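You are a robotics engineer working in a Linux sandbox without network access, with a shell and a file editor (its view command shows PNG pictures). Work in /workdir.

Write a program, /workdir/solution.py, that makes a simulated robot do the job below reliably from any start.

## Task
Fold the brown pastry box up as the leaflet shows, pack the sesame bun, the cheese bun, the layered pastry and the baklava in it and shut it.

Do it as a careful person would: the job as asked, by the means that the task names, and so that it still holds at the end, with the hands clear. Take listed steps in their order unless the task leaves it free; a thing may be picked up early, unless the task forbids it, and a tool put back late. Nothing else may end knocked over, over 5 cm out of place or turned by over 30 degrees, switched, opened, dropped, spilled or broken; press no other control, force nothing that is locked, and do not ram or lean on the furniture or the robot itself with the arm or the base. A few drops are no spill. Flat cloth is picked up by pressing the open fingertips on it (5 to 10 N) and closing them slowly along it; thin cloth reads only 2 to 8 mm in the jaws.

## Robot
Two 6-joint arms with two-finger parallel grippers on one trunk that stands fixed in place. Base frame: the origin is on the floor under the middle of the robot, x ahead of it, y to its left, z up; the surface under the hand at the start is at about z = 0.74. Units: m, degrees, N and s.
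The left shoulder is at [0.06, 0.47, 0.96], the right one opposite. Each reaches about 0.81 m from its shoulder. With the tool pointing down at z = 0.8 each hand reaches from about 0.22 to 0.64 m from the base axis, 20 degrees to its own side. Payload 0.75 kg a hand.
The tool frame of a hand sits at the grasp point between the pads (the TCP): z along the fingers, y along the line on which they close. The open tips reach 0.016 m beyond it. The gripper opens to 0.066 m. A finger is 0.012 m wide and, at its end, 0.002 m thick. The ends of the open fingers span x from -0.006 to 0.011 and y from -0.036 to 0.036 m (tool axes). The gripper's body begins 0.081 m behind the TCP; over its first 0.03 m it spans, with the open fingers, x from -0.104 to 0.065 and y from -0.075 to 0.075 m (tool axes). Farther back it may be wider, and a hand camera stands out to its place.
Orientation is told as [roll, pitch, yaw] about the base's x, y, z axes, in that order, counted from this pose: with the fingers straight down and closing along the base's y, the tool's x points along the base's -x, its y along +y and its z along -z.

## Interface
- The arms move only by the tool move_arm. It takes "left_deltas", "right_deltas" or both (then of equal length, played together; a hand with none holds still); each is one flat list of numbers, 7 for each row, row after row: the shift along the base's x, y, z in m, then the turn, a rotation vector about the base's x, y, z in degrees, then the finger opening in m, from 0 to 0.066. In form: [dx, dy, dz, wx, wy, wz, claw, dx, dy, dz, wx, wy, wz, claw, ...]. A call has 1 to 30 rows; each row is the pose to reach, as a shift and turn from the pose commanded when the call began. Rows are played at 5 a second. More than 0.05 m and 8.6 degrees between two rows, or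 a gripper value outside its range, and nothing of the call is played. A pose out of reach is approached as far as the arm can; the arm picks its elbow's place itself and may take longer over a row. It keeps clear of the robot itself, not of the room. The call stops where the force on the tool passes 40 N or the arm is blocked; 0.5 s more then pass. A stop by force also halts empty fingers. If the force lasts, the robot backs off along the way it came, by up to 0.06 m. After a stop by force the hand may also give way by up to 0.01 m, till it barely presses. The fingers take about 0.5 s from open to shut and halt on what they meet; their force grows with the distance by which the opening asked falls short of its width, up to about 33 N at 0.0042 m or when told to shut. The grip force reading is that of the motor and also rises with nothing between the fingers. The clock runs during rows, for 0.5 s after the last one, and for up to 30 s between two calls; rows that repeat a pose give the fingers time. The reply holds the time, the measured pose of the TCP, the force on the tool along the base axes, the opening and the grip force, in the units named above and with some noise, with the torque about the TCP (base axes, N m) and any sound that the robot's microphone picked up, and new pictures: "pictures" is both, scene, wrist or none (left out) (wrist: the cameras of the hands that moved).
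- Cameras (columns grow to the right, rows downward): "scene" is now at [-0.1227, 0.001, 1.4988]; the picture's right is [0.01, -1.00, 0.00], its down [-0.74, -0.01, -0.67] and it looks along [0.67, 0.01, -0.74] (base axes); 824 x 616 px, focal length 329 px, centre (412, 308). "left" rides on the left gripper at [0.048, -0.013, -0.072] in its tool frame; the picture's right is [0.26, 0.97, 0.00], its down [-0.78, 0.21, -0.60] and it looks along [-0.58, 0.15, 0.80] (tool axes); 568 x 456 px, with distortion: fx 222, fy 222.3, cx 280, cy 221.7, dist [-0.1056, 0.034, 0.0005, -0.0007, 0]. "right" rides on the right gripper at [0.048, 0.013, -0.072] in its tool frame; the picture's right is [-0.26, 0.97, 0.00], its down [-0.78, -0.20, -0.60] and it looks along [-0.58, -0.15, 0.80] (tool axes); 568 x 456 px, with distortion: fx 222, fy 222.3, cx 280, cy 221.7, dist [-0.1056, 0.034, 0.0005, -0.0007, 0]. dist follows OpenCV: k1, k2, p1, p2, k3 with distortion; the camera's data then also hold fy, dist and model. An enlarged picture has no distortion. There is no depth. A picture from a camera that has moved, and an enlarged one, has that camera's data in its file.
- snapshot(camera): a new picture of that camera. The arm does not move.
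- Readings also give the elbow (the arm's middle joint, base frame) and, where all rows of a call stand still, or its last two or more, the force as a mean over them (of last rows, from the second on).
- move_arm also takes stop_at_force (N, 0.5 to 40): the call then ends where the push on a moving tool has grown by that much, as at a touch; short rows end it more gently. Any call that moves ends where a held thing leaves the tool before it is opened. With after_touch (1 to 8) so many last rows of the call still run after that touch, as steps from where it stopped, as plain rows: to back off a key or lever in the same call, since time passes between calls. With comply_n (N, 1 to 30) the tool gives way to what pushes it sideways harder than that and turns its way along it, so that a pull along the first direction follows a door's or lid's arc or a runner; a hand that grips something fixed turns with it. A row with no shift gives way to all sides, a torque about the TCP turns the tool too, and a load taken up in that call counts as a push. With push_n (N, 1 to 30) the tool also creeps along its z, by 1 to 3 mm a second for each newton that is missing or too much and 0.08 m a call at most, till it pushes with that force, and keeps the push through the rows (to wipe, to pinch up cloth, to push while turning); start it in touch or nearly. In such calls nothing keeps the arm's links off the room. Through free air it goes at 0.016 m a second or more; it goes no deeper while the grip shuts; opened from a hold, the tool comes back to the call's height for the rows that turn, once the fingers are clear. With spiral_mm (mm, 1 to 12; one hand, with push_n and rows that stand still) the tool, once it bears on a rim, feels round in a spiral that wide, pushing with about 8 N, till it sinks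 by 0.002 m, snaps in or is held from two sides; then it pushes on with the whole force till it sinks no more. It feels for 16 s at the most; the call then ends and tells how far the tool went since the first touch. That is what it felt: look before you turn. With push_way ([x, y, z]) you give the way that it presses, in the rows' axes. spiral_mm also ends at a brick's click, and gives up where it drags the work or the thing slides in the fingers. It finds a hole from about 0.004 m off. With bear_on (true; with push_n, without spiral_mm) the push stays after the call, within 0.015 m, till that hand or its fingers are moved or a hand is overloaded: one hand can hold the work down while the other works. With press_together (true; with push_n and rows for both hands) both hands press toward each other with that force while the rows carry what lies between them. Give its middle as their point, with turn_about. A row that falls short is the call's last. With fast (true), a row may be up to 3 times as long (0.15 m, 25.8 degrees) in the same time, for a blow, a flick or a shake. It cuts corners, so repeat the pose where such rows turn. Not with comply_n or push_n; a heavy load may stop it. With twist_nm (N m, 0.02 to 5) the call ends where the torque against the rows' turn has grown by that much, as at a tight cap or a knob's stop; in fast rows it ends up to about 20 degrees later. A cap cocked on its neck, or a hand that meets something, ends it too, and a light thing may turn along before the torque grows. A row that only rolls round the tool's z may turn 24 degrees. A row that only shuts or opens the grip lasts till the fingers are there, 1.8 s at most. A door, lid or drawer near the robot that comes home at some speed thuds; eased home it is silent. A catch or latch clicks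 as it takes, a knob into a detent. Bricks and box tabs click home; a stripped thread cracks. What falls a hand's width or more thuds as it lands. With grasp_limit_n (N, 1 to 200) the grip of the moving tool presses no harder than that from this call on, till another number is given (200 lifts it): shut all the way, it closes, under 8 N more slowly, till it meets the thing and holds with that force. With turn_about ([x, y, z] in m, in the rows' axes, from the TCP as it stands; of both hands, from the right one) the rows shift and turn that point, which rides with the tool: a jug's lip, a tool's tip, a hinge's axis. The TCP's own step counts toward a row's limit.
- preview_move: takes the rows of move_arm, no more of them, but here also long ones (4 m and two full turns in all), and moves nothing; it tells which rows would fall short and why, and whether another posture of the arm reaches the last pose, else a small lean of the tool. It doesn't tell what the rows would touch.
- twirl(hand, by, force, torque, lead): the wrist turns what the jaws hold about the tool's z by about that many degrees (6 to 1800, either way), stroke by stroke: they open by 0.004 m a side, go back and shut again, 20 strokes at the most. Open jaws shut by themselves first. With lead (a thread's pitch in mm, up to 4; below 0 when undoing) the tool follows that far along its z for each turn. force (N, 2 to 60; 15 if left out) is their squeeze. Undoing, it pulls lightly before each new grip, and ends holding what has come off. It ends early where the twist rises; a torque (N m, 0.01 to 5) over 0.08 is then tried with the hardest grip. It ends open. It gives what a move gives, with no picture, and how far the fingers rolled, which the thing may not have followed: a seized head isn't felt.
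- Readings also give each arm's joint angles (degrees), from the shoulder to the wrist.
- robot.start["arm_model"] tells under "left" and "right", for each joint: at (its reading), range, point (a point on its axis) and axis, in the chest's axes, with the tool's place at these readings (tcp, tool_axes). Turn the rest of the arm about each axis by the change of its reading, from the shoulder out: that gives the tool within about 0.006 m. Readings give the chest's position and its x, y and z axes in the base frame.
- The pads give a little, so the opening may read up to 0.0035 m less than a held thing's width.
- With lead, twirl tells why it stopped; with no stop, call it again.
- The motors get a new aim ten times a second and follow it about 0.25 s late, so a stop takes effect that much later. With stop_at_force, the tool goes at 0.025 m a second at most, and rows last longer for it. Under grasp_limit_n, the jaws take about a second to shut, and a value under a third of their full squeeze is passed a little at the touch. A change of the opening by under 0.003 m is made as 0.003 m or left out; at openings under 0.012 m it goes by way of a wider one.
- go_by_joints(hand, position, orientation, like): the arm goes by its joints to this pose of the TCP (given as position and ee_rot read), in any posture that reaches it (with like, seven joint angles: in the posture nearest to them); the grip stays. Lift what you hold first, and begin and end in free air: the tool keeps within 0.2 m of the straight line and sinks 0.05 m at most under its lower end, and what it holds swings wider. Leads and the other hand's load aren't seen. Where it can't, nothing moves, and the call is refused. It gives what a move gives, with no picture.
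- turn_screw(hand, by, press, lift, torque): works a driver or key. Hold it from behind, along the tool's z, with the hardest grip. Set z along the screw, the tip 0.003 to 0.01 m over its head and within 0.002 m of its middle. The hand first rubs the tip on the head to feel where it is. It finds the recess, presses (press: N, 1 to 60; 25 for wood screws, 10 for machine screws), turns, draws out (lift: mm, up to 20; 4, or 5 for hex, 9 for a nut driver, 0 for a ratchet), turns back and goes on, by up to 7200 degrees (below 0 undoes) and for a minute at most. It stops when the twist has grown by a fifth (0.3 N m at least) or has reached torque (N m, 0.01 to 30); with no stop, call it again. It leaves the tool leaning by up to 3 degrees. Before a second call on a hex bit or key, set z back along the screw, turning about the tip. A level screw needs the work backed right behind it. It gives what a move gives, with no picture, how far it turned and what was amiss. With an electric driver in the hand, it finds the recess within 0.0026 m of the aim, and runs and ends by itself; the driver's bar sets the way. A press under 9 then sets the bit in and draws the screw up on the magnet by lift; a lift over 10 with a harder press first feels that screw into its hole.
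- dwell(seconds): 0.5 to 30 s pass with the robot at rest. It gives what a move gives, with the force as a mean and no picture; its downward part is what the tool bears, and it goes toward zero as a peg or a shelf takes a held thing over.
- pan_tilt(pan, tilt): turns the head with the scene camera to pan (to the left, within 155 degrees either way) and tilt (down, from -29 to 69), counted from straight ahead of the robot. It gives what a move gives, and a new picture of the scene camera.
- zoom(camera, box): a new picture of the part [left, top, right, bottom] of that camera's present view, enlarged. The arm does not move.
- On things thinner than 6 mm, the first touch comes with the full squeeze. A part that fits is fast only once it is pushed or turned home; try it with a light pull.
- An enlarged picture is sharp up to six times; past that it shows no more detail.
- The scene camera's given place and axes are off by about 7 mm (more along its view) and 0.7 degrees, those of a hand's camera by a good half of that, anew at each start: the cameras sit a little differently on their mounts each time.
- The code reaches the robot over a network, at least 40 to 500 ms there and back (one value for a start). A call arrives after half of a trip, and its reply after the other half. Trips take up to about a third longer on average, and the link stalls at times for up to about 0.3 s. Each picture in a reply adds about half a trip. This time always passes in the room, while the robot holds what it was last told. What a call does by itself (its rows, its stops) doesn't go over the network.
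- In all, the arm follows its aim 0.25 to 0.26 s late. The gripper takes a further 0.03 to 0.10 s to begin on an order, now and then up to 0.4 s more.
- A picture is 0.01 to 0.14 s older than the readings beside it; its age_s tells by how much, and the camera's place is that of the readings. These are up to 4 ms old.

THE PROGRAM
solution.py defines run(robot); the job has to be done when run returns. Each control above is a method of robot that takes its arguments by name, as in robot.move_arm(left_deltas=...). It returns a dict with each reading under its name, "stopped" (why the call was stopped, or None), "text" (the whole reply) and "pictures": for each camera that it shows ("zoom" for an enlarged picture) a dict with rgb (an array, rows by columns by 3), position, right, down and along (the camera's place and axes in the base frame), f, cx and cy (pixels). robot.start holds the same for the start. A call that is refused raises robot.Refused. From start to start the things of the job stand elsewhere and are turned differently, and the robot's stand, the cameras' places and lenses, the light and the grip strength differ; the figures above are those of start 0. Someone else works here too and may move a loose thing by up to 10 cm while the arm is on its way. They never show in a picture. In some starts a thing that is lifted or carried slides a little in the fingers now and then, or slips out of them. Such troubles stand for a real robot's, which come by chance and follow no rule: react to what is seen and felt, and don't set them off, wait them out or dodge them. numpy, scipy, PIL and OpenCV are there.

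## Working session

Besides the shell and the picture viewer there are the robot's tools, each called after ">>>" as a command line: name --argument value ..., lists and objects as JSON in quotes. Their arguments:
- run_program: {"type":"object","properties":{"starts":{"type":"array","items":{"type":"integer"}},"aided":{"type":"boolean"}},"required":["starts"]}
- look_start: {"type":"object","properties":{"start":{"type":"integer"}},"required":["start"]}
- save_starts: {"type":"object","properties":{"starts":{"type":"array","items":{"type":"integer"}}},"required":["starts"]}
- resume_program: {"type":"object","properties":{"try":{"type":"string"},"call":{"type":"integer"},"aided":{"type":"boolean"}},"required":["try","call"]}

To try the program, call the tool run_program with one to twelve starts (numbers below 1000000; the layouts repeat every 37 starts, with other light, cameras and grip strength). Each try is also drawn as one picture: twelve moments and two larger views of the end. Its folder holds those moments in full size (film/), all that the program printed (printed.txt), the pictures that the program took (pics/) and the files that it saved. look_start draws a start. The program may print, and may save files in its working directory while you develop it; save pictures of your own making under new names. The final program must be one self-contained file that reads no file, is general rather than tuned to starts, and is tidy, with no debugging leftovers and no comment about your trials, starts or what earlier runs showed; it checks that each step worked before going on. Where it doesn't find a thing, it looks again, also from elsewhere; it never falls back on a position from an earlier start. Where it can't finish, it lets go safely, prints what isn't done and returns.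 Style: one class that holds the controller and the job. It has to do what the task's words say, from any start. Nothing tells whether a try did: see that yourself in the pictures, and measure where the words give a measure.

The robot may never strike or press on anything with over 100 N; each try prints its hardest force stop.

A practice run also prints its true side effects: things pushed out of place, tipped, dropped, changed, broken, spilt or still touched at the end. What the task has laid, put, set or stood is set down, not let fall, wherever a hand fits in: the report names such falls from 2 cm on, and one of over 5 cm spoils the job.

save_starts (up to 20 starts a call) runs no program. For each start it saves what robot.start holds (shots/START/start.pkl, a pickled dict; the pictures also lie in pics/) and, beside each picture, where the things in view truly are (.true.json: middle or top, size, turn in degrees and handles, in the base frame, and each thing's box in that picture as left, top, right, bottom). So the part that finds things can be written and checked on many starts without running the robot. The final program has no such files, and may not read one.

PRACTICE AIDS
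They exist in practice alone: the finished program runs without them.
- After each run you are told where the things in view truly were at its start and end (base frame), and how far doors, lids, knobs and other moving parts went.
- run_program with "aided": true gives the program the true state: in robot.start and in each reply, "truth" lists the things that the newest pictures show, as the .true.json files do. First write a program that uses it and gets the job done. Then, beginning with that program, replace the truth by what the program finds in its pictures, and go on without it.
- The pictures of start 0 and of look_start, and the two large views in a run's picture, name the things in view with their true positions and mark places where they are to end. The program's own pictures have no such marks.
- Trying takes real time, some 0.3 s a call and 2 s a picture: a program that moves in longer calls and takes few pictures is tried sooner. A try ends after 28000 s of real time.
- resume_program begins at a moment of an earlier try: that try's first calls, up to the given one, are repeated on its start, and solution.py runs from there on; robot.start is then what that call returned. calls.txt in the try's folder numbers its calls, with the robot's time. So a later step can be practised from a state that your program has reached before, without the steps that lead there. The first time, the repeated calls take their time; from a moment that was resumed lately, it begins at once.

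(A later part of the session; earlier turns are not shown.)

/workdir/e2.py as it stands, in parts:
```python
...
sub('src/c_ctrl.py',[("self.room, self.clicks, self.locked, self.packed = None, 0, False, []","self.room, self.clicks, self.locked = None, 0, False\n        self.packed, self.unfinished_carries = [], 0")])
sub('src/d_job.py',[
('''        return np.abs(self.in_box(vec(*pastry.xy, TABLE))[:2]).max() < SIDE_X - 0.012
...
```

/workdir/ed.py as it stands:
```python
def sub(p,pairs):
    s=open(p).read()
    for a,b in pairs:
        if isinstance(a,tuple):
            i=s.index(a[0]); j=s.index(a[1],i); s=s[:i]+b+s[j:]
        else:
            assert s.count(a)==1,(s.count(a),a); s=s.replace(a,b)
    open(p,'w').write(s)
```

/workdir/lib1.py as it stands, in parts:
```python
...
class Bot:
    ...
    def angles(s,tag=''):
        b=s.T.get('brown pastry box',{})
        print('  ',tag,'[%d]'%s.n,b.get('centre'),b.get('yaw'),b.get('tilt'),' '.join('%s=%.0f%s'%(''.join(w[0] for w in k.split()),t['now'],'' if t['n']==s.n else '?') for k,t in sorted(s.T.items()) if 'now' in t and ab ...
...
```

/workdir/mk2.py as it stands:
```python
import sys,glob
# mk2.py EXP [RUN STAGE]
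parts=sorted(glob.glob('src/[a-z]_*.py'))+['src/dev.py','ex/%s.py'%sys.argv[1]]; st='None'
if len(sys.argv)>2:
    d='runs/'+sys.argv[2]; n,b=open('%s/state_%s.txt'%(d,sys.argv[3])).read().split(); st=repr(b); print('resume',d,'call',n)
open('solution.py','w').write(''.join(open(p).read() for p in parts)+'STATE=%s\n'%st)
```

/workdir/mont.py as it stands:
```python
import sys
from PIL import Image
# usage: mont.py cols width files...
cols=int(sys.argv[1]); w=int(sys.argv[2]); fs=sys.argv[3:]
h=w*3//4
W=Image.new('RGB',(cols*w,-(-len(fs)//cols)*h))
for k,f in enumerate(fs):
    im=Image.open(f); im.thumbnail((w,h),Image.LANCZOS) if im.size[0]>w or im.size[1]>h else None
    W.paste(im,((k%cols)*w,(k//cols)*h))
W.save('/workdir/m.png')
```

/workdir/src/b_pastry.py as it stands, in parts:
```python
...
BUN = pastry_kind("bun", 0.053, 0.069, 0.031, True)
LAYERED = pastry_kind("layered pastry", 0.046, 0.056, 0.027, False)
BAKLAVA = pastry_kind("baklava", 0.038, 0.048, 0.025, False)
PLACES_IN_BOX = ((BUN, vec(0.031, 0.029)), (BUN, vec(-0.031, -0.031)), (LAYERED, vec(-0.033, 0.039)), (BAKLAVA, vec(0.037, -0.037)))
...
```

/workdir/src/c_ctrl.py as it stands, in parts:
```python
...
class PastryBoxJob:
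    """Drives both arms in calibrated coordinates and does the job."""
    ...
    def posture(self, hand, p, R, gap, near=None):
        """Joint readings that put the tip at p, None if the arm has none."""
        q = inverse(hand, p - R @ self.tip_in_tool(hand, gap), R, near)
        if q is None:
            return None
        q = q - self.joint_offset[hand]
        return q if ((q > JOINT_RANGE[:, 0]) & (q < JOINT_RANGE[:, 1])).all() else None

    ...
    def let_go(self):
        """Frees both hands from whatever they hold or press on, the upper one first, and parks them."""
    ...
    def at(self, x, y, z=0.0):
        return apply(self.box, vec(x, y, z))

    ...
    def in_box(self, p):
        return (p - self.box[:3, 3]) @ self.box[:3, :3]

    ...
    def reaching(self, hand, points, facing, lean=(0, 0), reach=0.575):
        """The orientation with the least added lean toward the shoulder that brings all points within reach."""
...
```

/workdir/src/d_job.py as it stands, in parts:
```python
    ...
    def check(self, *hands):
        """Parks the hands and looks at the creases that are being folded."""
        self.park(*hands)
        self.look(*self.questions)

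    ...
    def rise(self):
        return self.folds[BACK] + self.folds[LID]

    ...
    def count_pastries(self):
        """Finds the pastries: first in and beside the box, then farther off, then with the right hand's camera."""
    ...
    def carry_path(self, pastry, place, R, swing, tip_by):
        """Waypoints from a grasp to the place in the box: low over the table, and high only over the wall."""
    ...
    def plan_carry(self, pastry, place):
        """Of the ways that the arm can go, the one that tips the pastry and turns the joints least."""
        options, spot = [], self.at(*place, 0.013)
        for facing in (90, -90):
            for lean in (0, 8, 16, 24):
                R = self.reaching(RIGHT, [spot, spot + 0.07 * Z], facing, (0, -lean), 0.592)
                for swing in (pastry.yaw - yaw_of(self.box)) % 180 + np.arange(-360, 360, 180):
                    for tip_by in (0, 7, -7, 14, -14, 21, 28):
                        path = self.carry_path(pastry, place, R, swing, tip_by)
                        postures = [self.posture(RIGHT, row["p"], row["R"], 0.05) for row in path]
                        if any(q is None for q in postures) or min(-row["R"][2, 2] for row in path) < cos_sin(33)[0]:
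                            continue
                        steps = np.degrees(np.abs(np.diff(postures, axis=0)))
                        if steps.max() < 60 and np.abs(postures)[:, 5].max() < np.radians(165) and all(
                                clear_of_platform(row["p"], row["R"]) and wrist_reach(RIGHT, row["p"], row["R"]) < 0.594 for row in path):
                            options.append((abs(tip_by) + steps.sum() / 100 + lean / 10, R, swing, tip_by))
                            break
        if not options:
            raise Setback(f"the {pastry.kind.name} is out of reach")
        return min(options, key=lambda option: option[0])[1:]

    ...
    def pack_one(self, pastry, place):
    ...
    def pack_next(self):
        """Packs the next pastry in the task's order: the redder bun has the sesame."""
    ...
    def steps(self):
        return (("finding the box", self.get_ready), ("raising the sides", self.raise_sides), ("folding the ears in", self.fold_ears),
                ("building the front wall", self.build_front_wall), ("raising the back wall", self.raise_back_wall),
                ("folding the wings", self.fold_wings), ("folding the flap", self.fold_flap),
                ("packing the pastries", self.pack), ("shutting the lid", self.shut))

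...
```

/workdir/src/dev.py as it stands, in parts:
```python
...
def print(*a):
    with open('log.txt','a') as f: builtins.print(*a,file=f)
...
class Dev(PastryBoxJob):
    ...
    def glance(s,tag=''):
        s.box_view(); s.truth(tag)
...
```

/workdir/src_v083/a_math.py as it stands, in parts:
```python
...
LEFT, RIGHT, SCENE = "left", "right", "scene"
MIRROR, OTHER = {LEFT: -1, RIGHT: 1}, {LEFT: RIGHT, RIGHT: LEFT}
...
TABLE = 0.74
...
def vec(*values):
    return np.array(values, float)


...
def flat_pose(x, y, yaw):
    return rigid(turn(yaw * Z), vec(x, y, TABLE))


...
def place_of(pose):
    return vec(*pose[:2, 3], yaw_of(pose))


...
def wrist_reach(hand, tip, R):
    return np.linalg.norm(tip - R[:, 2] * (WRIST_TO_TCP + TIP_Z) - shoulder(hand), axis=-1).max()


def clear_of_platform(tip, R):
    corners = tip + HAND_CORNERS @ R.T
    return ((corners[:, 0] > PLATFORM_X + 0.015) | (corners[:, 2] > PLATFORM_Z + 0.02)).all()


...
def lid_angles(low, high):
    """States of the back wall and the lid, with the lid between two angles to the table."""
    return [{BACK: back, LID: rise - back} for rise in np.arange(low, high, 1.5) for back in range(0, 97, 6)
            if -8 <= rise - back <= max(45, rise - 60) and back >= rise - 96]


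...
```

>>> resume_program --try "runs/083_start42" --call 316 --aided true

```text
start 42: the program ran to its end; ended at 997 s after 41 calls; force stops 0; side effects: none; picture: runs/086_start42/film.png
truly, at the start (base frame, m): brown pastry box middle [0.357, 0.152, 0.741], turned 4.0 degrees; sesame bun middle [0.457, -0.235, 0.759], turned -149.0 degrees; brown pastry box inside top [0.356, 0.154, 0.743], turned 4.0 degrees; cheese bun middle [0.441, -0.366, 0.759], turned -149.0 degrees; layered pastry middle [0.387, -0.277, 0.757], turned -149.0 degrees; baklava middle [0.511, -0.323, 0.756], turned -149.0 degrees; pastry pan middle [0.449, -0.3, 0.744], turned -149.0 degrees; brown pastry box left front ear middle [0.251, 0.028, 0.741], turned to -0.0 degrees (shut 90.0, open 0.0); brown pastry box front wall middle [0.364, 0.034, 0.741], turned to -0.0 degrees (shut 90.0, open 0.0); brown pastry box wall top middle [0.366, 0.005, 0.741], turned to -0.0 degrees (shut 90.0, open 0.0); brown pastry box inner wall middle [0.368, -0.025, 0.741], turned to -0.0 degrees (shut 90.0, open 0.0); brown pastry box left side middle [0.244, 0.145, 0.741], turned to 0.0 degrees (shut 90.0, open 0.0); brown pastry box right front ear middle [0.477, 0.043, 0.741], turned to -0.0 degrees (shut 90.0, open 0.0); brown pastry box right side middle [0.469, 0.16, 0.741], turned to 0.0 degrees (shut 90.0, open 0.0); brown pastry box left back ear middle [0.236, 0.262, 0.741], turned to 0.0 degrees (shut 90.0, open 0.0); brown pastry box back wall middle [0.349, 0.27, 0.741], turned to -0.0 degrees (shut 90.0, open 0.0)
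truly, at the end (base frame, m): brown pastry box middle [0.349, 0.099, 0.741], turned -1.0 degrees; sesame bun middle [0.397, -0.281, 0.786], turned -148.0 degrees; brown pastry box inside top [0.349, 0.101, 0.743], turned -1.0 degrees; cheese bun middle [0.441, -0.366, 0.759], turned -149.0 degrees; layered pastry middle [0.387, -0.277, 0.757], turned -149.0 degrees; baklava middle [0.511, -0.323, 0.756], turned -149.0 degrees; pastry pan middle [0.449, -0.3, 0.744], turned -149.0 degrees; brown pastry box lid flap middle [0.352, 0.317, 0.922], turned to 82.1 degrees (shut 90.0, open 0.0); brown pastry box wall top middle [0.347, 0.011, 0.794], turned to 90.5 degrees (shut 90.0, open 0.0); brown pastry box lid middle [0.352, 0.287, 0.835], turned to 33.4 degrees (shut 90.0, open 0.0); brown pastry box left lid wing middle [0.27, 0.273, 0.849], turned to 89.7 degrees (shut 90.0, open 0.0); brown pastry box front wall middle [0.347, 0.007, 0.768], turned to 89.5 degrees (shut 90.0, open 0.0); brown pastry box inner wall middle [0.347, 0.014, 0.768], turned to 88.7 degrees (shut 90.0, open 0.0); brown pastry box right lid wing middle [0.434, 0.27, 0.849], turned to 89.8 degrees (shut 90.0, open 0.0); brown pastry box right side middle [0.436, 0.098, 0.768], turned to 89.2 degrees (shut 90.0, open 0.0); red napkin middle [0.579, 0.675, 0.761], its own corners [[0.563, 0.675, 0.751], [0.668, 0.68, 0.741], [0.531, 0.612, 0.752], [0.474, 0.661, 0.741]], 18% lying open
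truly, parts that move: brown pastry box left front ear turns from 90 (shut) to 0 (open) degrees: -0 at the start, -0 to 89.6 on the way, 89.6 at the end; brown pastry box front wall turns from 90 (shut) to 0 (open) degrees: -0 at the start, -0 to 89.5 on the way, 89.5 at the end; brown pastry box wall top turns from 90 (shut) to 0 (open) degrees: -0 at the start, -0 to 90.5 on the way, 90.5 at the end; brown pastry box inner wall turns from 90 (shut) to 0 (open) degrees: -0 at the start, -0 to 88.7 on the way, 88.7 at the end; brown pastry box left side turns from 90 (shut) to 0 (open) degrees: 0 at the start, 0 to 90.1 on the way, 90.1 at the end; brown pastry box right front ear turns from 90 (shut) to 0 (open) degrees: -0 at the start, -0 to -0 on the way, -0 at the end; brown pastry box right side turns from 90 (shut) to 0 (open) degrees: 0 at the start, 0 to 89.3 on the way, 89.2 at the end; brown pastry box left back ear turns from 90 (shut) to 0 (open) degrees: 0 at the start, 0 to 88.4 on the way, 88.3 at the end
```

```bash
cd /workdir && cat runs/086_start42/log.txt | grep -Ev 'bring_to|look:|hover' | sed -E 's/ +/ /g; s/\[ /[/g' | cut -c1-420 | tail -22; python3 mont.py 3 560 $(ls runs/086_start42/pics/*.png | tail -3)
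```

```text
[339] pack_one:1651 r B [54.3 -377.4 39.5] err [0.5 -0.5 -1.5] F [1.1 0.8 0.5] g 58.8 q [31 25 111 -3 45 -94]
[340] pack_one:1653 r B [55.2 -376.8 121.6] err [1.4 0.1 0.6] F [0.1 0.1 -2.1] g 58.8 q [31 15 107 -3 59 -94]
 pastries [('bun', '0.96', 'r0.00', 'l0', 'che [0.1 1.6] dyaw 3 B[101.2 -466.4 19. ]'), ('bak', '0.91', 'r0.03', 'l0', 'bak [1.1 1.1] dyaw 1 B[170.5 -422.2 16. ]'), ('bun', '0.73', 'r0.08', 'l0', 'ses [21.4 -9.6] dyaw -2 B[55.8 -382.2 46. ]')]
Traceback (most recent call last):
 File "solution.py", line 1816, in run
 try: experiment(b)
 ~~~~~~~~~~^^^
 File "solution.py", line 1833, in experiment
 b.pack_next(); b.pack_next(); b.pack_next(); b.check(LEFT,RIGHT)
 ~~~~~~~~~~~^^
 File "solution.py", line 1664, in pack_next
 self.pack_one(pastry, self.free_place(pastry, self.packed))
 ~~~~~~~~~~~~~^^^^^^^^^^^^^^^^^^^^^^^^^^^^^^^^^^^^^^^^^^^^^^
 File "solution.py", line 1634, in pack_one
 R, swing, tip_by = self.plan_carry(pastry, place)
 ~~~~~~~~~~~~~~~^^^^^^^^^^^^^^^
 File "solution.py", line 1807, in plan_carry
 r=super().plan_carry(*a); print(' carry',a[0].kind.name,a[1]*1000,'swing %.0f tip %d'%r[1:],'tool',r[0][:,2]*100); return r
 File "solution.py", line 1621, in plan_carry
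 raise Setback(f"the {pastry.kind.name} is out of reach")
<run_path>.Setback: the bun is out of reach
```

View /workdir/m.png

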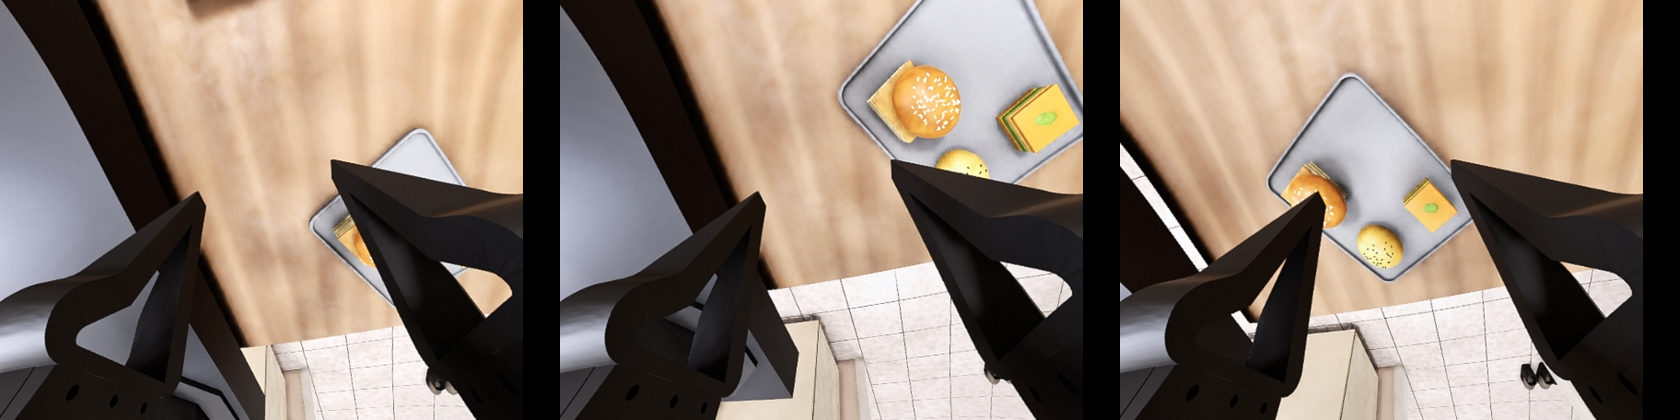

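```bash
cd /workdir && cat > t52.py <<'EOF'
from rp import *
import sys
st=pickle.loads(zlib.decompress(base64.b64decode(open('runs/083_start42/state_s7.txt').read().split()[1])))
b=job(); b.__dict__.update(st); b.box=flat_pose(.3475,.1007,-.4)
for h in MIRROR: b.hands[h].finger=0
p=SimpleNamespace(kind=BUN,xy=vec(.418,-.291),yaw=30,lift=0); place=vec(.031,.029)
spot=b.at(*place,.013)
for facing in (90,-90):
  for lean in (0,16):
    R=b.reaching(RIGHT,[spot,spot+.07*Z],facing,(0,-lean),.592)
    print(facing,lean,'tilt',np.degrees(np.arccos(-R[2,2])))
    for swing in 30+np.arange(-360,360,180):
        for tip_by in (0,7,-7,14):
            path=b.carry_path(p,place,R,swing,tip_by); Q=[b.posture(RIGHT,r['p'],r['R'],.05) for r in path]
            if any(q is None for q in Q): print('  ',swing,tip_by,'none',[i for i,q in enumerate(Q) if q is None]); continue
            print('  ',swing,tip_by,'tilt %.0f'%max(np.degrees(np.arccos(-r['R'][2,2])) for r in path),'step %.0f'%np.degrees(np.abs(np.diff(Q,axis=0))).max(),'q6 %.0f'%np.degrees(np.abs(Q)[:,5].max()),all(clear_of_platform(r['p'],r['R']) for r in path),'%.3f'%max(wrist_reach(RIGHT,r['p'],r['R']) for r in path))
EOF
python3 t52.py | head -70; sed -n 104,170p src/a_math.py
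```

```text
90 0 tilt 25.40771810894849
   -330 0 none [3]
   -330 7 none [3]
   -330 -7 none [3]
   -330 14 none [0, 3]
   -150 0 tilt 25 step 64 q6 112 True 0.589
   -150 7 tilt 28 step 64 q6 118 True 0.589
   -150 -7 tilt 29 step 64 q6 107 True 0.589
   -150 14 tilt 31 step 64 q6 126 True 0.589
   30 0 tilt 25 step 64 q6 141 True 0.589
   30 7 tilt 29 step 64 q6 157 True 0.589
   30 -7 tilt 25 step 64 q6 129 True 0.589
   30 14 none [0]
   210 0 tilt 25 step 339 q6 171 True 0.589
   210 7 tilt 26 step 339 q6 171 True 0.589
   210 -7 tilt 31 step 338 q6 172 True 0.589
   210 14 tilt 26 step 340 q6 170 True 0.589
90 16 tilt 26.436358877596902
   -330 0 none [3]
   -330 7 none [3]
   -330 -7 tilt 32 step 331 q6 175 True 0.590
   -330 14 none [3]
   -150 0 tilt 26 step 63 q6 119 True 0.590
   -150 7 tilt 30 step 63 q6 127 True 0.590
   -150 -7 tilt 28 step 63 q6 112 True 0.590
   -150 14 tilt 33 step 63 q6 138 True 0.590
   30 0 tilt 26 step 63 q6 135 True 0.590
   30 7 tilt 28 step 63 q6 147 True 0.590
   30 -7 tilt 26 step 63 q6 126 True 0.590
   30 14 tilt 32 step 63 q6 163 True 0.590
   210 0 tilt 26 step 338 q6 174 True 0.590
   210 7 tilt 27 step 339 q6 175 True 0.590
   210 -7 tilt 31 step 337 q6 174 True 0.590
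   210 14 none [4]
-90 0 tilt 25.40771810894849
   -330 0 tilt 25 step 280 q6 153 True 0.589
   -330 7 tilt 29 step 277 q6 153 True 0.589
   -330 -7 tilt 30 step 282 q6 153 True 0.589
   -330 14 tilt 34 step 275 q6 153 True 0.589
   -150 0 tilt 25 step 325 q6 173 True 0.589
   -150 7 none [8]
   -150 -7 tilt 29 step 328 q6 172 True 0.589
   -150 14 none [8]
   30 0 tilt 25 step 61 q6 153 True 0.589
   30 7 tilt 29 step 61 q6 153 True 0.589
   30 -7 tilt 25 step 61 q6 153 True 0.589
   30 14 tilt 34 step 61 q6 153 True 0.589
   210 0 tilt 25 step 61 q6 153 True 0.589
   210 7 tilt 26 step 61 q6 153 True 0.589
   210 -7 tilt 31 step 61 q6 153 True 0.589
   210 14 tilt 26 step 61 q6 153 True 0.589
-90 16 tilt 26.436358877596902
   -330 0 tilt 26 step 270 q6 154 True 0.590
   -330 7 tilt 28 step 268 q6 151 True 0.590
   -330 -7 tilt 32 step 273 q6 156 True 0.590
   -330 14 tilt 32 step 265 q6 148 True 0.590
   -150 0 tilt 26 step 315 q6 167 True 0.590
   -150 7 tilt 30 step 309 q6 161 True 0.590
   -150 -7 tilt 28 step 319 q6 172 True 0.590
   -150 14 tilt 33 step 302 q6 153 True 0.590
   30 0 tilt 26 step 60 q6 145 True 0.590
   30 7 tilt 28 step 60 q6 145 True 0.590
   30 -7 tilt 26 step 60 q6 145 True 0.590
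   30 14 tilt 32 step 60 q6 145 True 0.590
   210 0 tilt 26 step 60 q6 145 True 0.590
   210 7 tilt 27 step 60 q6 145 True 0.590
   210 -7 tilt 31 step 60 q6 145 True 0.590
   210 14 tilt 28 step 60 q6 145 True 0.590
JOINT_STIFFNESS = vec(70, 250, 200, 60, 90, 10)                     # N m per radian
TIP_X, TIP_Z, TIP_HALF_WIDTH, TIP_THICKNESS = 0.003, 0.015, 0.005, 0.002
FULL_GAP = 0.066
CREEP = 1.2                                                         # way of a dragging fingertip per way of the card
HAND_CORNERS = np.array([(x, side * y, -behind) for side in (1, -1) for x, y, behind in (      # from the tip
    (0.033, 0.075, 0.097), (-0.033, 0.075, 0.097), (0.065, 0.022, 0.088), (-0.104, 0.023, 0.105), (-0.104, 0.023, 0.16))])


def shoulder(hand):
    return vec(0.06, -0.47 * MIRROR[hand], 0.96)


def forward(hand, q):
    """TCP position and orientation at the given joint angles."""
    m = MIRROR[hand]
    waist = about_z(m * q[0])
    forearm = waist @ about_y(q[1] + q[2])
    R = forearm @ about_z(m * q[3]) @ about_y(q[4]) @ about_z(m * q[5])
    return shoulder(hand) + waist @ about_y(q[1]) @ UPPER_ARM + forearm[:, 2] * FOREARM + R[:, 2] * WRIST_TO_TCP, R


def inverse(hand, p, R, near=None):
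    """Joint angles for a TCP pose, with the wrist as near as can be to a given posture; None if out of reach."""
    m = MIRROR[hand]
    wrist = p - R[:, 2] * WRIST_TO_TCP - shoulder(hand)
    upper, kink = np.linalg.norm(UPPER_ARM), np.arctan2(UPPER_ARM[0], UPPER_ARM[2])
    if np.linalg.norm(wrist) > upper + FOREARM:
        return None
    waist = np.arctan2(wrist[1], wrist[0])
    elbow = np.arccos((wrist @ wrist - upper ** 2 - FOREARM ** 2) / (2 * upper * FOREARM))
    pitch = np.arctan2(np.hypot(*wrist[:2]), wrist[2])
    pitch -= np.arctan2(FOREARM * np.sin(elbow), upper + FOREARM * np.cos(elbow))
    M = (about_z(waist) @ about_y(pitch + elbow)).T @ R
    q = vec(m * waist, pitch - kink, elbow + kink, m * np.arctan2(M[1, 2], M[0, 2]),
            np.arccos(np.clip(M[2, 2], -1, 1)), m * np.arctan2(M[2, 1], -M[2, 0]))
    if near is None:
        return q
    flipped = q + [0, 0, 0, np.pi, -2 * q[4], np.pi]
    options = [near + (c - near + np.pi) % (2 * np.pi) - np.pi for c in (q, flipped)]
    return min(options, key=lambda c: np.abs(c - near).sum())


def wrist_reach(hand, tip, R):
    return np.linalg.norm(tip - R[:, 2] * (WRIST_TO_TCP + TIP_Z) - shoulder(hand), axis=-1).max()


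def clear_of_platform(tip, R):
    corners = tip + HAND_CORNERS @ R.T
    return ((corners[:, 0] > PLATFORM_X + 0.015) | (corners[:, 2] > PLATFORM_Z + 0.02)).all()


def jacobian(hand, q, point):
    """Velocity of a point of the tool for each joint."""
    m = MIRROR[hand]
    waist = about_z(m * q[0])
    forearm = waist @ about_y(q[1] + q[2])
    p, R = forward(hand, q)
    base, wrist = shoulder(hand), p - R[:, 2] * WRIST_TO_TCP
    axes = [m * Z, waist[:, 1], waist[:, 1], m * forearm[:, 2], (forearm @ about_z(m * q[3]))[:, 1], m * R[:, 2]]
    pivots = [base, base, wrist - forearm[:, 2] * FOREARM, wrist, wrist, wrist]
    return np.cross(axes, p + R @ point - np.array(pivots)).T


def sag(hand, q):
    return -JOINT_SAG * jacobian(hand, q, -0.12 * Z)[2]
```

```bash
cd /workdir && python3 - <<'EOF'
from ed import sub
sub('src/d_job.py',[("if steps.max() < 60 and","if steps.max() < 100 and")])
EOF
cat > t53.py <<'EOF'
from rp import *
import sys
rng=np.random.default_rng(0)
sts=[pickle.loads(zlib.decompress(base64.b64decode(open(f).read().split()[1]))) for f in glob.glob('runs/082_*/state_s7.txt')]
bad=[];N=300;q5=[];tilts=[]
for i in range(N):
    b=job(); b.__dict__.update(sts[i%len(sts)]); b.box=flat_pose(rng.uniform(.325,.368),rng.uniform(.08,.122),rng.uniform(-4,4))
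    for h in MIRROR: b.hands[h].finger=0
    kind,place=PLACES_IN_BOX[i%4]
    p=SimpleNamespace(kind=kind,xy=vec(rng.uniform(.26,.6),rng.uniform(-.42,-.06)),yaw=rng.uniform(0,180),lift=0)
    try:
        R,swing,tip=b.plan_carry(p,place); path=b.carry_path(p,place,R,swing,tip)
        Q=np.degrees([b.posture(RIGHT,r['p'],r['R'],.05) for r in path]); q5.append(Q[:,4].min()); tilts.append((tip,p.xy[0]))
    except Setback as e: bad.append(1); print(kind.name[:3],place*1e3,place_of(b.box)*(1e3,1e3,1),p.xy*1e3,round(p.yaw),str(e)[4:])
print(len(bad),N,np.sort(q5)[:10],np.unique([t for t,_ in tilts],return_counts=True))
EOF
python3 t53.py | tail -50
```

```text
0 300 [ 2.1  2.2  6.2  7.4  9.9  9.9 10.  11.  11.1 11.4] (array([ 0,  7, 14]), array([297,   2,   1]))
```

```bash
cd /workdir && python3 - <<'EOF'
from ed import sub
sub('src/d_job.py',[(("                        steps = np.degrees(np.abs(np.diff(postures, axis=0)))","                            options.append("),
'''                        angles = np.degrees(postures)
                        steps = np.abs(np.diff(angles, axis=0))
                        if steps.max() < 100 and angles[:, 4].min() > 12 and np.abs(angles[:, 5]).max() < 165 and all(
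                                clear_of_platform(row["p"], row["R"]) and wrist_reach(RIGHT, row["p"], row["R"]) < 0.594 for row in path):
''')])
EOF
python3 t53.py | tail -30
```

```text
0 300 [12.1 12.1 12.1 13.2 13.6 13.8 14.6 14.9 15.1 15.1] (array([-7,  0,  7, 14]), array([  1, 296,   2,   1]))
```

```bash
cd /workdir && python3 mk2.py stack 083_start42 s7
```

```text
resume runs/083_start42 call 316
```

>>> resume_program --try "runs/083_start42" --call 316 --aided true

```text
start 42: the program ran to its end; ended at 1218 s after 113 calls; force stops 0; side effects: order baklava is still touched; picture: runs/087_start42/film.png
truly, at the start (base frame, m): brown pastry box middle [0.357, 0.152, 0.741], turned 4.0 degrees; sesame bun middle [0.457, -0.235, 0.759], turned -149.0 degrees; brown pastry box inside top [0.356, 0.154, 0.743], turned 4.0 degrees; cheese bun middle [0.441, -0.366, 0.759], turned -149.0 degrees; layered pastry middle [0.387, -0.277, 0.757], turned -149.0 degrees; baklava middle [0.511, -0.323, 0.756], turned -149.0 degrees; pastry pan middle [0.449, -0.3, 0.744], turned -149.0 degrees; brown pastry box left front ear middle [0.251, 0.028, 0.741], turned to -0.0 degrees (shut 90.0, open 0.0); brown pastry box front wall middle [0.364, 0.034, 0.741], turned to -0.0 degrees (shut 90.0, open 0.0); brown pastry box wall top middle [0.366, 0.005, 0.741], turned to -0.0 degrees (shut 90.0, open 0.0); brown pastry box inner wall middle [0.368, -0.025, 0.741], turned to -0.0 degrees (shut 90.0, open 0.0); brown pastry box left side middle [0.244, 0.145, 0.741], turned to 0.0 degrees (shut 90.0, open 0.0); brown pastry box right front ear middle [0.477, 0.043, 0.741], turned to -0.0 degrees (shut 90.0, open 0.0); brown pastry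 box right side middle [0.469, 0.16, 0.741], turned to 0.0 degrees (shut 90.0, open 0.0); brown pastry box left back ear middle [0.236, 0.262, 0.741], turned to 0.0 degrees (shut 90.0, open 0.0); brown pastry box back wall middle [0.349, 0.27, 0.741], turned to -0.0 degrees (shut 90.0, open 0.0)
truly, at the end (base frame, m): brown pastry box middle [0.337, 0.098, 0.741], turned -2.0 degrees; sesame bun middle [0.369, 0.126, 0.758], turned 180.0 degrees; brown pastry box inside top [0.337, 0.099, 0.743], turned -2.0 degrees; cheese bun middle [0.305, 0.07, 0.758], turned 177.0 degrees; layered pastry middle [0.309, 0.137, 0.756], turned 176.0 degrees; baklava middle [0.512, -0.324, 0.756], turned -149.0 degrees; pastry pan middle [0.451, -0.3, 0.744], turned -149.0 degrees; brown pastry box lid flap middle [0.344, 0.315, 0.922], turned to 82.1 degrees (shut 90.0, open 0.0); brown pastry box lid middle [0.343, 0.285, 0.835], turned to 33.3 degrees (shut 90.0, open 0.0); brown pastry box left lid wing middle [0.26, 0.272, 0.85], turned to 89.6 degrees (shut 90.0, open 0.0); brown pastry box right lid wing middle [0.424, 0.267, 0.85], turned to 89.7 degrees (shut 90.0, open 0.0); brown pastry box front wall middle [0.334, 0.006, 0.768], turned to 89.5 degrees (shut 90.0, open 0.0); brown pastry box wall top middle [0.334, 0.009, 0.795], turned to 90.5 degrees (shut 90.0, open 0.0); brown pastry box inner wall middle [0.334, 0.013, 0.768], turned to 88.7 degrees (shut 90.0, open 0.0); brown pastry box left front ear middle [0.276, 0.011, 0.768], turned to 89.6 degrees (shut 90.0, open 0.0); red napkin middle [0.579, 0.675, 0.761], its own corners [[0.563, 0.675, 0.751], [0.668, 0.68, 0.741], [0.531, 0.612, 0.752], [0.474, 0.661, 0.741]], 18% lying open
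truly, parts that move: brown pastry box left front ear turns from 90 (shut) to 0 (open) degrees: -0 at the start, -0 to 89.6 on the way, 89.6 at the end; brown pastry box front wall turns from 90 (shut) to 0 (open) degrees: -0 at the start, -0 to 89.5 on the way, 89.5 at the end; brown pastry box wall top turns from 90 (shut) to 0 (open) degrees: -0 at the start, -0 to 90.5 on the way, 90.5 at the end; brown pastry box inner wall turns from 90 (shut) to 0 (open) degrees: -0 at the start, -0 to 88.7 on the way, 88.7 at the end; brown pastry box left side turns from 90 (shut) to 0 (open) degrees: 0 at the start, 0 to 90.1 on the way, 89.2 at the end; brown pastry box right front ear turns from 90 (shut) to 0 (open) degrees: -0 at the start, -0 to -0 on the way, -0 at the end; brown pastry box right side turns from 90 (shut) to 0 (open) degrees: 0 at the start, 0 to 89.3 on the way, 89.2 at the end; brown pastry box left back ear turns from 90 (shut) to 0 (open) degrees: 0 at the start, 0 to 88.4 on the way, 88.3 at the end
```

```bash
cd /workdir && cat runs/087_start42/log.txt | grep -Ev 'hover|look_down_on|SETTLE' | sed -E 's/ +/ /g; s/\[ /[/g' | sed -E 's/( q 0\.[0-9]+) .*/\1/' | cut -c1-330 | tail -n +14 | head -75
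```

```text
[338] pack_one:1651 r B [54.3 -376.7 40.5] err [0.3 0.1 -0.5] F [-0.5 0.4 1.2] g 42.5 q [31 25 111 -2 45 -95]
[339] pack_one:1652 r B [54.6 -377.5 40.1] err [0.6 -0.7 -0.9] F [0.2 0.1 1.4] g 59.6 q [31 25 111 -3 45 -95]
[340] pack_one:1654 r B [55.8 -377. 121.3] err [1.8 -0.2 0.3] F [0.5 0.1 -1.7] g 59.6 q [31 15 107 -3 58 -95]
 bring_to [350. 100. 0.] from [348.3 101.7 -1. ]
 > look:check [342] true [0.349, 0.099, 0.741] -1.0 tilt 0 est-true [-1.5 2.6] -1.0 q 0.77
 pastries [('bun', '0.96', 'r0.00', 'l0', 'che [0.2 1.6] dyaw 3 B[101.7 -465.9 19. ]'), ('bak', '0.91', 'r0.03', 'l0', 'bak [1. 1.1] dyaw 0 B[171. -421.6 16. ]'), ('bun', '0.73', 'r0.08', 'l0', 'ses [21.3 -10. ] dyaw -2 B[56.2 -380.6 46. ]'), ('lay', '0.66', 'r0.26', 'l0', 'lay [-0.9 2.3] dyaw 1 B[46.2 -377.8 17. ]')]
 carry bun [31. 29.] swing 30 tip 0 tool [20.1 37.9 -90.3]
 down bun 0.88 lift 0.028 ses [-0.1 3.4] dyaw -2 B[56.2 -380.6 46. ]
 down bun 0.87 lift 0.028 ses [0.4 3.2] dyaw -3 B[56.2 -380.6 46. ]
[364] pack_one:1642 r B [57. -377.1 39.1] err [0.5 0.4 -0.9] F [0.3 -0.7 0.2] g 65.9 q [17 24 119 40 38 44]
[365] pack_one:1643 r B [55.1 -377.4 38. ] err [-1.5 0. -2. ] F [-0.2 -0.5 0.7] g 42.5 q [17 24 119 40 38 45]
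[366] pack_one:1647 r B [32.4 30.3 81.9] err [1.4 1.3 -0.1] F [-5.1 -9.4 0.6] g 42.9 q [62 61 37 -3 57 153]
[367] pack_one:1651 r B [31. 28.3 12.1] err [-0. -0.7 -0.9] F [0.5 0.4 0.6] g 42.9 q [62 66 41 -3 49 153]
[368] pack_one:1652 r B [32.8 28.4 12.4] err [1.8 -0.6 -0.6] F [2.6 2. 4.7] g 58.8 q [62 66 41 -3 48 153]
[369] pack_one:1654 r B [32.1 29.1 93.1] err [1.1 0.1 0.1] F [1.1 2.5 -2.7] g 58.8 q [62 59 39 -3 57 153]
 bring_to [350. 100. 0.] from [347.5 101.6 -1. ]
 > look:check [373] true [0.347, 0.099, 0.741] -1.0 tilt 0 est-true [-1.5 2.9] -1.0 q 0.76
 pastries [('bun', '0.71', 'r0.18', 'l0', 'ses [0.2 3.3] dyaw 1 B[32. 25.7 18. ]'), ('bun', '0.96', 'r0.00', 'l0', 'che [0.1 1.7] dyaw 3 B[103.6 -466.1 19. ]'), ('bak', '0.91', 'r0.03', 'l0', 'bak [1.1 1.1] dyaw 0 B[172.9 -421.9 16. ]'), ('lay', '0.72', 'r0.01', 'l0', 'lay [0.7 1.5] dyaw -0 B[55. -373. 17.]')]
 carry bun [-31. -31.] swing 35 tip 0 tool [3.2 6.8 -99.7]
 down bun 0.97 lift 0.000 che [0.7 2.8] dyaw 1 B[103.6 -466.1 19. ]
 down bun 0.98 lift 0.000 che [1. 2.5] dyaw 2 B[103.6 -466.1 19. ]
[385] pack_one:1642 r B [105.3 -464.8 11.3] err [0.7 -1.2 -0.7] F [1.2 -0.2 1.7] g 65.9 q [13 30 109 4 41 63]
[386] pack_one:1643 r B [104.6 -465. 10.5] err [0. -1.4 -1.5] F [0. -0.4 2.4] g 45.1 q [13 30 109 4 41 63]
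[387] pack_one:1647 r B [-31.4 -30. 80.7] err [-0.4 1. -1.3] F [-3.5 -9.3 -0.2] g 45.1 q [65 57 41 -3 78 153]
[388] pack_one:1651 r B [-30.5 -30.6 12.2] err [0.5 0.4 -0.8] F [-0.6 0.6 1.2] g 45.1 q [65 62 44 -3 70 154]
[389] pack_one:1652 r B [-30.9 -31. 9.5] err [0.1 0. -3.5] F [1.9 2.8 1.5] g 58.8 q [65 62 45 -3 70 154]
[390] pack_one:1654 r B [-31. -29.9 92.6] err [-0. 1.1 -0.4] F [0.3 1.2 -2.8] g 59.2 q [65 56 40 -3 80 154]
 bring_to [350. 100. 0.] from [345.5 101.9 -1. ]
 > look:check [394] true [0.345, 0.098, 0.741] -2.0 tilt 0 est-true [-1.3 3.4] -1.6 q 0.77
 pastries [('bun', '0.65', 'r0.05', 'l0', 'che [-1.2 1.8] dyaw 1 B[-29.9 -31.2 18. ]'), ('bun', '0.71', 'r0.16', 'l0', 'ses [-0.4 3.3] dyaw 1 B[32.6 25.5 18. ]'), ('bak', '0.91', 'r0.03', 'l0', 'bak [1. 1.2] dyaw 0 B[178.8 -419.7 16. ]'), ('lay', '0.73', 'r0.01', 'l0', 'lay [0.7 1.5] dyaw -0 B[60.4 -371.9 17. ]')]
 carry layered pastry [-34. 40.] swing 34 tip 0 tool [13.3 32.5 -93.6]
 down layered pastry 0.91 lift 0.000 lay [0.3 3.9] dyaw -0 B[60.4 -371.9 17. ]
 down layered pastry 0.93 lift 0.000 lay [0.5 3.9] dyaw -0 B[60.4 -371.9 17. ]
[406] pack_one:1642 r B [58.7 -368.4 12.1] err [-2.1 -0.5 0.1] F [-0.4 -1.3 6.6] g 65.9 q [20 29 115 31 39 49]
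[407] pack_one:1643 r B [58.4 -367.7 10.8] err [-2.4 0.3 -1.2] F [-0.2 -0.2 5.1] g 42.9 q [20 29 115 32 39 48]
[408] pack_one:1647 r B [-35.3 39.1 82. ] err [-1.3 -0.9 -0. ] F [-3.3 -9.3 0.8] g 41.8 q [68 58 41 -2 61 158]
[409] pack_one:1651 r B [-32.8 39.7 14.3] err [1.2 -0.3 1.3] F [-0.6 -4.9 4.1] g 41.8 q [68 64 42 -3 54 159]
[410] pack_one:1652 r B [-33.1 37.7 9.8] err [0.9 -2.3 -3.2] F [-2.8 -8.4 2.3] g 51.8 q [68 65 42 -3 54 159]
[411] pack_one:1654 r B [-34. 41.3 92.5] err [0. 1.3 -0.5] F [-0.2 0.5 -2.1] g 51.8 q [68 59 38 -3 63 159]
 > look:check [415] true [0.337, 0.098, 0.741] -2.0 tilt 0 est-true [-0.8 2.9] -1.9 q 0.82
 pastries [('bun', '0.66', 'r0.03', 'l0', 'che [-0.5 2.6] dyaw 1 B[-30.2 -31.9 18. ]'), ('bun', '0.71', 'r0.14', 'l0', 'ses [0.1 2.6] dyaw 1 B[32. 26.1 18. ]'), ('lay', '0.62', 'r0.00', 'l0', 'lay [-0.1 2.6] dyaw -1 B[-28.3 35.2 16. ]'), ('bak', '0.91', 'r0.03', 'l0', 'bak [1.2 1.2] dyaw 0 B[190.5 -418. 16. ]')]
 down baklava 0.94 lift 0.000 bak [0.7 4.2] dyaw -0 B[190.5 -418. 16. ]
 down baklava 0.97 lift 0.000 bak [0.3 4.7] dyaw -0 B[190.5 -418. 16. ]
[428] pack_one:1642 r B [190.5 -413.5 11.6] err [-0.2 -0.3 -0.4] F [1. -0.1 1.6] g 65.9 q [13 44 82 14 60 -119]
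[429] pack_one:1643 r B [188.5 -412.7 9.6] err [-2.2 0.5 -2.4] F [-1. 0.3 2.6] g 36.6 q [13 44 82 14 60 -119]
[429] pack_one:1647 r B [188.5 -412.7 9.6] err [-2.2 0.5 -2.4] F [-1. 0.3 2.6] g 36.6 q [13 44 82 14 60 -119]
Traceback (most recent call last):
 File "solution.py", line 1817, in run
 try: experiment(b)
 ~~~~~~~~~~^^^
 File "solution.py", line 1837, in experiment
 put_on(b,K(BAKLAVA)[0],K(LAYERED)[0],vec(0,0)); del b.plan_carry
 ~~~~~~^^^^^^^^^^^^^^^^^^^^^^^^^^^^^^^^^^^^^^^^
 File "solution.py", line 1827, in put_on
 b.carry_path=path; b.pack_one(top,vec(0,0)); del b.carry_path; b.unfinished_carries+=1
 ~~~~~~~~~~^^^^^^^^^^^^^^
 File "solution.py", line 1647, in pack_one
 self.move({RIGHT: path}, carrying=True, hold=1)
 ~~~~~~~~~^^^^^^^^^^^^^^^^^^^^^^^^^^^^^^^^^^^^^^
 File "solution.py", line 1766, in move
 try: return super().move(paths,**kw)
 ~~~~~~~~~~~~^^^^^^^^^^^^
 File "solution.py", line 768, in move
 planned = {hand: self.commands(hand, path) for hand, path in rows.items()}
 ~~~~~~~~~~~~~^^^^^^^^^^^^
 File "solution.py", line 756, in commands
 raise Setback(f"the {hand} hand cannot go to {np.round(row['p'], 3)}")
<run_path>.Setback: the right hand cannot go to [0.3 0.1 0.8]
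```

```bash
cd /workdir && python3 - <<'EOF'
from ed import sub
sub('src/d_job.py',[("options.append((abs(tip_by) + steps.sum() / 100 + lean / 10, R, swing, tip_by))","options.append((abs(tip_by) + steps.sum() / 100 + 12 * abs(R[2, 1]) + 5 * abs(R[2, 0]), R, swing, tip_by))")])
EOF
python3 t53.py | tail -5
cat > ex/stack.py <<'EOF'
def experiment(b):
    b.questions=[lid_angles(max(b.rise()-12,0),b.rise()+12)]
    b.pack_next(); b.pack_next(); b.pack_next(); b.check(LEFT,RIGHT)
    f=b.count_pastries(); K=lambda k:[p for p in f if p.kind is k]
    def path(*a):
        P=PastryBoxJob.carry_path(b,*a); P[-1]['p']=P[-1]['p']+.028*Z; return P
    b.carry_path=path; b.pack_one(K(BAKLAVA)[0],b.in_box(vec(*K(LAYERED)[0].xy,TABLE))[:2]); del b.carry_path; b.unfinished_carries+=1
    for s in (b.pack,b.shut):
        try: s()
        except Setback as e:
            print('FAILED',e); b.let_go(); b.glance('end'); return
    b.glance('end'); print('DONE t',b.reading['t'])
EOF
python3 mk2.py stack 083_start42 s7
```

```text
0 300 [12.1 12.3 12.5 12.6 12.8 12.8 13.3 13.4 13.6 13.9] (array([-7,  0,  7, 14]), array([  1, 296,   2,   1]))
resume runs/083_start42 call 316
```

>>> resume_program --try "runs/083_start42" --call 316 --aided true

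```text
start 42: the program ran to its end; ended at 1188 s after 105 calls; force stops 0; side effects: none; picture: runs/088_start42/film.png
truly, at the start (base frame, m): brown pastry box middle [0.357, 0.152, 0.741], turned 4.0 degrees; sesame bun middle [0.457, -0.235, 0.759], turned -149.0 degrees; brown pastry box inside top [0.356, 0.154, 0.743], turned 4.0 degrees; cheese bun middle [0.441, -0.366, 0.759], turned -149.0 degrees; layered pastry middle [0.387, -0.277, 0.757], turned -149.0 degrees; baklava middle [0.511, -0.323, 0.756], turned -149.0 degrees; pastry pan middle [0.449, -0.3, 0.744], turned -149.0 degrees; brown pastry box left front ear middle [0.251, 0.028, 0.741], turned to -0.0 degrees (shut 90.0, open 0.0); brown pastry box front wall middle [0.364, 0.034, 0.741], turned to -0.0 degrees (shut 90.0, open 0.0); brown pastry box wall top middle [0.366, 0.005, 0.741], turned to -0.0 degrees (shut 90.0, open 0.0); brown pastry box inner wall middle [0.368, -0.025, 0.741], turned to -0.0 degrees (shut 90.0, open 0.0); brown pastry box left side middle [0.244, 0.145, 0.741], turned to 0.0 degrees (shut 90.0, open 0.0); brown pastry box right front ear middle [0.477, 0.043, 0.741], turned to -0.0 degrees (shut 90.0, open 0.0); brown pastry box right side middle [0.469, 0.16, 0.741], turned to 0.0 degrees (shut 90.0, open 0.0); brown pastry box left back ear middle [0.236, 0.262, 0.741], turned to 0.0 degrees (shut 90.0, open 0.0); brown pastry box back wall middle [0.349, 0.27, 0.741], turned to -0.0 degrees (shut 90.0, open 0.0)
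truly, at the end (base frame, m): brown pastry box middle [0.357, 0.104, 0.741], turned -2.0 degrees; pastry pan middle [0.449, -0.3, 0.744], turned -149.0 degrees; red napkin middle [0.579, 0.675, 0.761], its own corners [[0.563, 0.675, 0.751], [0.668, 0.68, 0.741], [0.531, 0.612, 0.752], [0.474, 0.661, 0.741]], 18% lying open; brown pastry box left back ear middle [0.302, 0.194, 0.768], turned to 89.5 degrees (shut 90.0, open 0.0); brown pastry box back wall middle [0.359, 0.197, 0.768], turned to 87.4 degrees (shut 90.0, open 0.0)
truly, parts that move: brown pastry box left front ear turns from 90 (shut) to 0 (open) degrees: -0 at the start, -0 to 89.6 on the way, 89.6 at the end; brown pastry box front wall turns from 90 (shut) to 0 (open) degrees: -0 at the start, -0 to 89.5 on the way, 89.5 at the end; brown pastry box wall top turns from 90 (shut) to 0 (open) degrees: -0 at the start, -0 to 90.5 on the way, 90.4 at the end; brown pastry box inner wall turns from 90 (shut) to 0 (open) degrees: -0 at the start, -0 to 88.8 on the way, 88.8 at the end; brown pastry box left side turns from 90 (shut) to 0 (open) degrees: 0 at the start, 0 to 90.1 on the way, 89.8 at the end; brown pastry box right front ear turns from 90 (shut) to 0 (open) degrees: -0 at the start, -0 to -0 on the way, -0 at the end; brown pastry box right side turns from 90 (shut) to 0 (open) degrees: 0 at the start, 0 to 89.6 on the way, 89.6 at the end; brown pastry box left back ear turns from 90 (shut) to 0 (open) degrees: 0 at the start, 0 to 89.5 on the way, 89.5 at the end
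```

```bash
cd /workdir && cat runs/088_start42/log.txt | grep -E 'pastries|carry|Start|STOP|down |look:check|1651|1652|> end' | sed -E 's/ +/ /g; s/\[ /[/g' | sed -E 's/( q 0\.[0-9]+) .*/\1/' | cut -c1-360 | tail -n 22; ls runs/088_start42/pics/*.png | tail -14 | tr '\n' ' '
```

```text
 down bun 0.97 lift 0.000 che [0.6 2.8] dyaw 1 B[97.6 -466.8 19. ]
 down bun 0.98 lift 0.000 che [0.5 2.7] dyaw 2 B[97.6 -466.8 19. ]
[356] pack_one:1651 r B [-30. -31.6 12.5] err [1. -0.6 -0.5] F [0.6 -0.2 1.3] g 44.8 q [64 59 51 1 64 150]
[357] pack_one:1652 r B [-30.8 -33.9 9.2] err [0.2 -2.9 -3.8] F [-1.2 -5.2 0.8] g 58.8 q [64 59 51 1 64 150]
 > look:check [362] true [0.349, 0.098, 0.741] -1.0 tilt 0 est-true [-1.6 3.4] -0.7 q 0.75
 pastries [('bun', '0.73', 'r0.01', 'l0', 'che [-1.5 1.6] dyaw -6 B[-30. -34.7 18. ]'), ('bun', '0.71', 'r0.10', 'l0', 'ses [-0.9 2.6] dyaw -2 B[31.3 25. 18. ]'), ('bak', '0.91', 'r0.03', 'l0', 'bak [1. 1.1] dyaw 1 B[168.7 -422.4 16. ]'), ('lay', '0.73', 'r0.01', 'l0', 'lay [0.3 1.1] dyaw 0 B[44.1 -377.9 17. ]')]
 carry layered pastry [-33. 39.] swing 32 tip 0 tool [0.5 40.7 -91.4]
 down layered pastry 0.92 lift 0.000 lay [0.1 3.2] dyaw 0 B[44.1 -377.9 17. ]
 down layered pastry 0.93 lift 0.000 lay [0.2 3.4] dyaw 1 B[44.1 -377.9 17. ]
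[374] pack_one:1651 r B [-34. 37.5 11.6] err [-1. -1.5 -1.4] F [-1.4 -3.3 2.5] g 41.1 q [65 63 45 10 51 147]
[375] pack_one:1652 r B [-33.3 38.5 11. ] err [-0.3 -0.5 -2. ] F [-0.3 -0.8 1.9] g 51.8 q [65 63 46 10 50 146]
 > look:check [380] true [0.347, 0.098, 0.741] -1.0 tilt 0 est-true [-1.9 2.6] -1.0 q 0.78
 pastries [('bun', '0.70', 'r0.02', 'l0', 'che [-2.2 1. ] dyaw -6 B[-29.5 -34.1 18. ]'), ('bun', '0.70', 'r0.11', 'l0', 'ses [-1.9 2.3] dyaw -9 B[31.4 24.9 18. ]'), ('lay', '0.67', 'r0.01', 'l0', 'lay [0.5 3.5] dyaw 1 B[-33.7 32.8 16. ]'), ('bak', '0.91', 'r0.03', 'l0', 'bak [1. 1.1] dyaw 0 B[173.3 -420.7 16. ]')]
 carry baklava [-33.3 36.3] swing 32 tip 0 tool [0.7 40.7 -91.4]
 down baklava 0.94 lift 0.000 bak [0.7 3.5] dyaw 1 B[173.3 -420.7 16. ]
 down baklava 0.96 lift 0.000 bak [0.5 3.7] dyaw 0 B[173.3 -420.7 16. ]
[392] pack_one:1651 r B [-35.1 36.7 39.8] err [-1.8 0.4 -1.2] F [0.1 1.3 1.6] g 36.6 q [65 59 48 10 51 147]
[393] pack_one:1652 r B [-35. 36.5 38.9] err [-1.8 0.2 -2.1] F [-2.6 -1.7 1.4] g 44.4 q [65 59 48 10 52 147]
 > look:check [397] true [0.347, 0.098, 0.741] -1.0 tilt 0 est-true [-1.9 2.6] -1.0 q 0.76
 pastries [('bak', '0.67', 'r0.06', 'l12', 'lay [-5.5 4.8] dyaw 0 B[-33.7 32.9 16. ]'), ('bun', '0.67', 'r0.07', 'l0', 'che [-0.5 2. ] dyaw 1 B[-29.5 -34.1 18. ]'), ('bun', '0.71', 'r0.21', 'l0', 'ses [0.2 2.7] dyaw 1 B[31.5 25. 18. ]'), ('lay', '0.57', 'r0.24', 'l0', 'lay [-31.6 32.7] dyaw -1 B[-33.7 32.9 16. ]')]
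 > look:check [420] true [0.357, 0.104, 0.741] -2.0 tilt 0 est-true [-1.9 1.6] -1.5 q 0.73
 > end [421] true [0.357, 0.104, 0.741] -2.0 tilt 0 est-true [-1.9 1.6] -1.5 fw=89.5?/90 top=90.4?/90 in=88.8?/90 bw=87/84 lid=90?/92 flap=89?/90 S+=90?/90 S-=90?/90 W+=89?/89 W-=89?/91 E+f=90?/87 E+b=90/82 E-f=90?/85 E-b=90/88
runs/088_start42/pics/421_right.png runs/088_start42/pics/423_right.png runs/088_start42/pics/433_zoom.png runs/088_start42/pics/434_zoom.png runs/088_start42/pics/436_zoom.png runs/088_start42/pics/440_right.png runs/088_start42/pics/442_right.png runs/088_start42/pics/451_zoom.png runs/088_start42/pics/452_zoom.png runs/088_start42/pics/455_right.png runs/088_start42/pics/458_zoom.png runs/088_start42/pics/465_zoom.png runs/088_start42/pics/475_zoom.png runs/088_start42/pics/476_zoom.png 
```

```bash
cd /workdir && P=runs/088_start42/pics; python3 mont.py 3 600 $P/452_zoom.png $P/455_right.png $P/476_zoom.png
```

```text
(no output)
```

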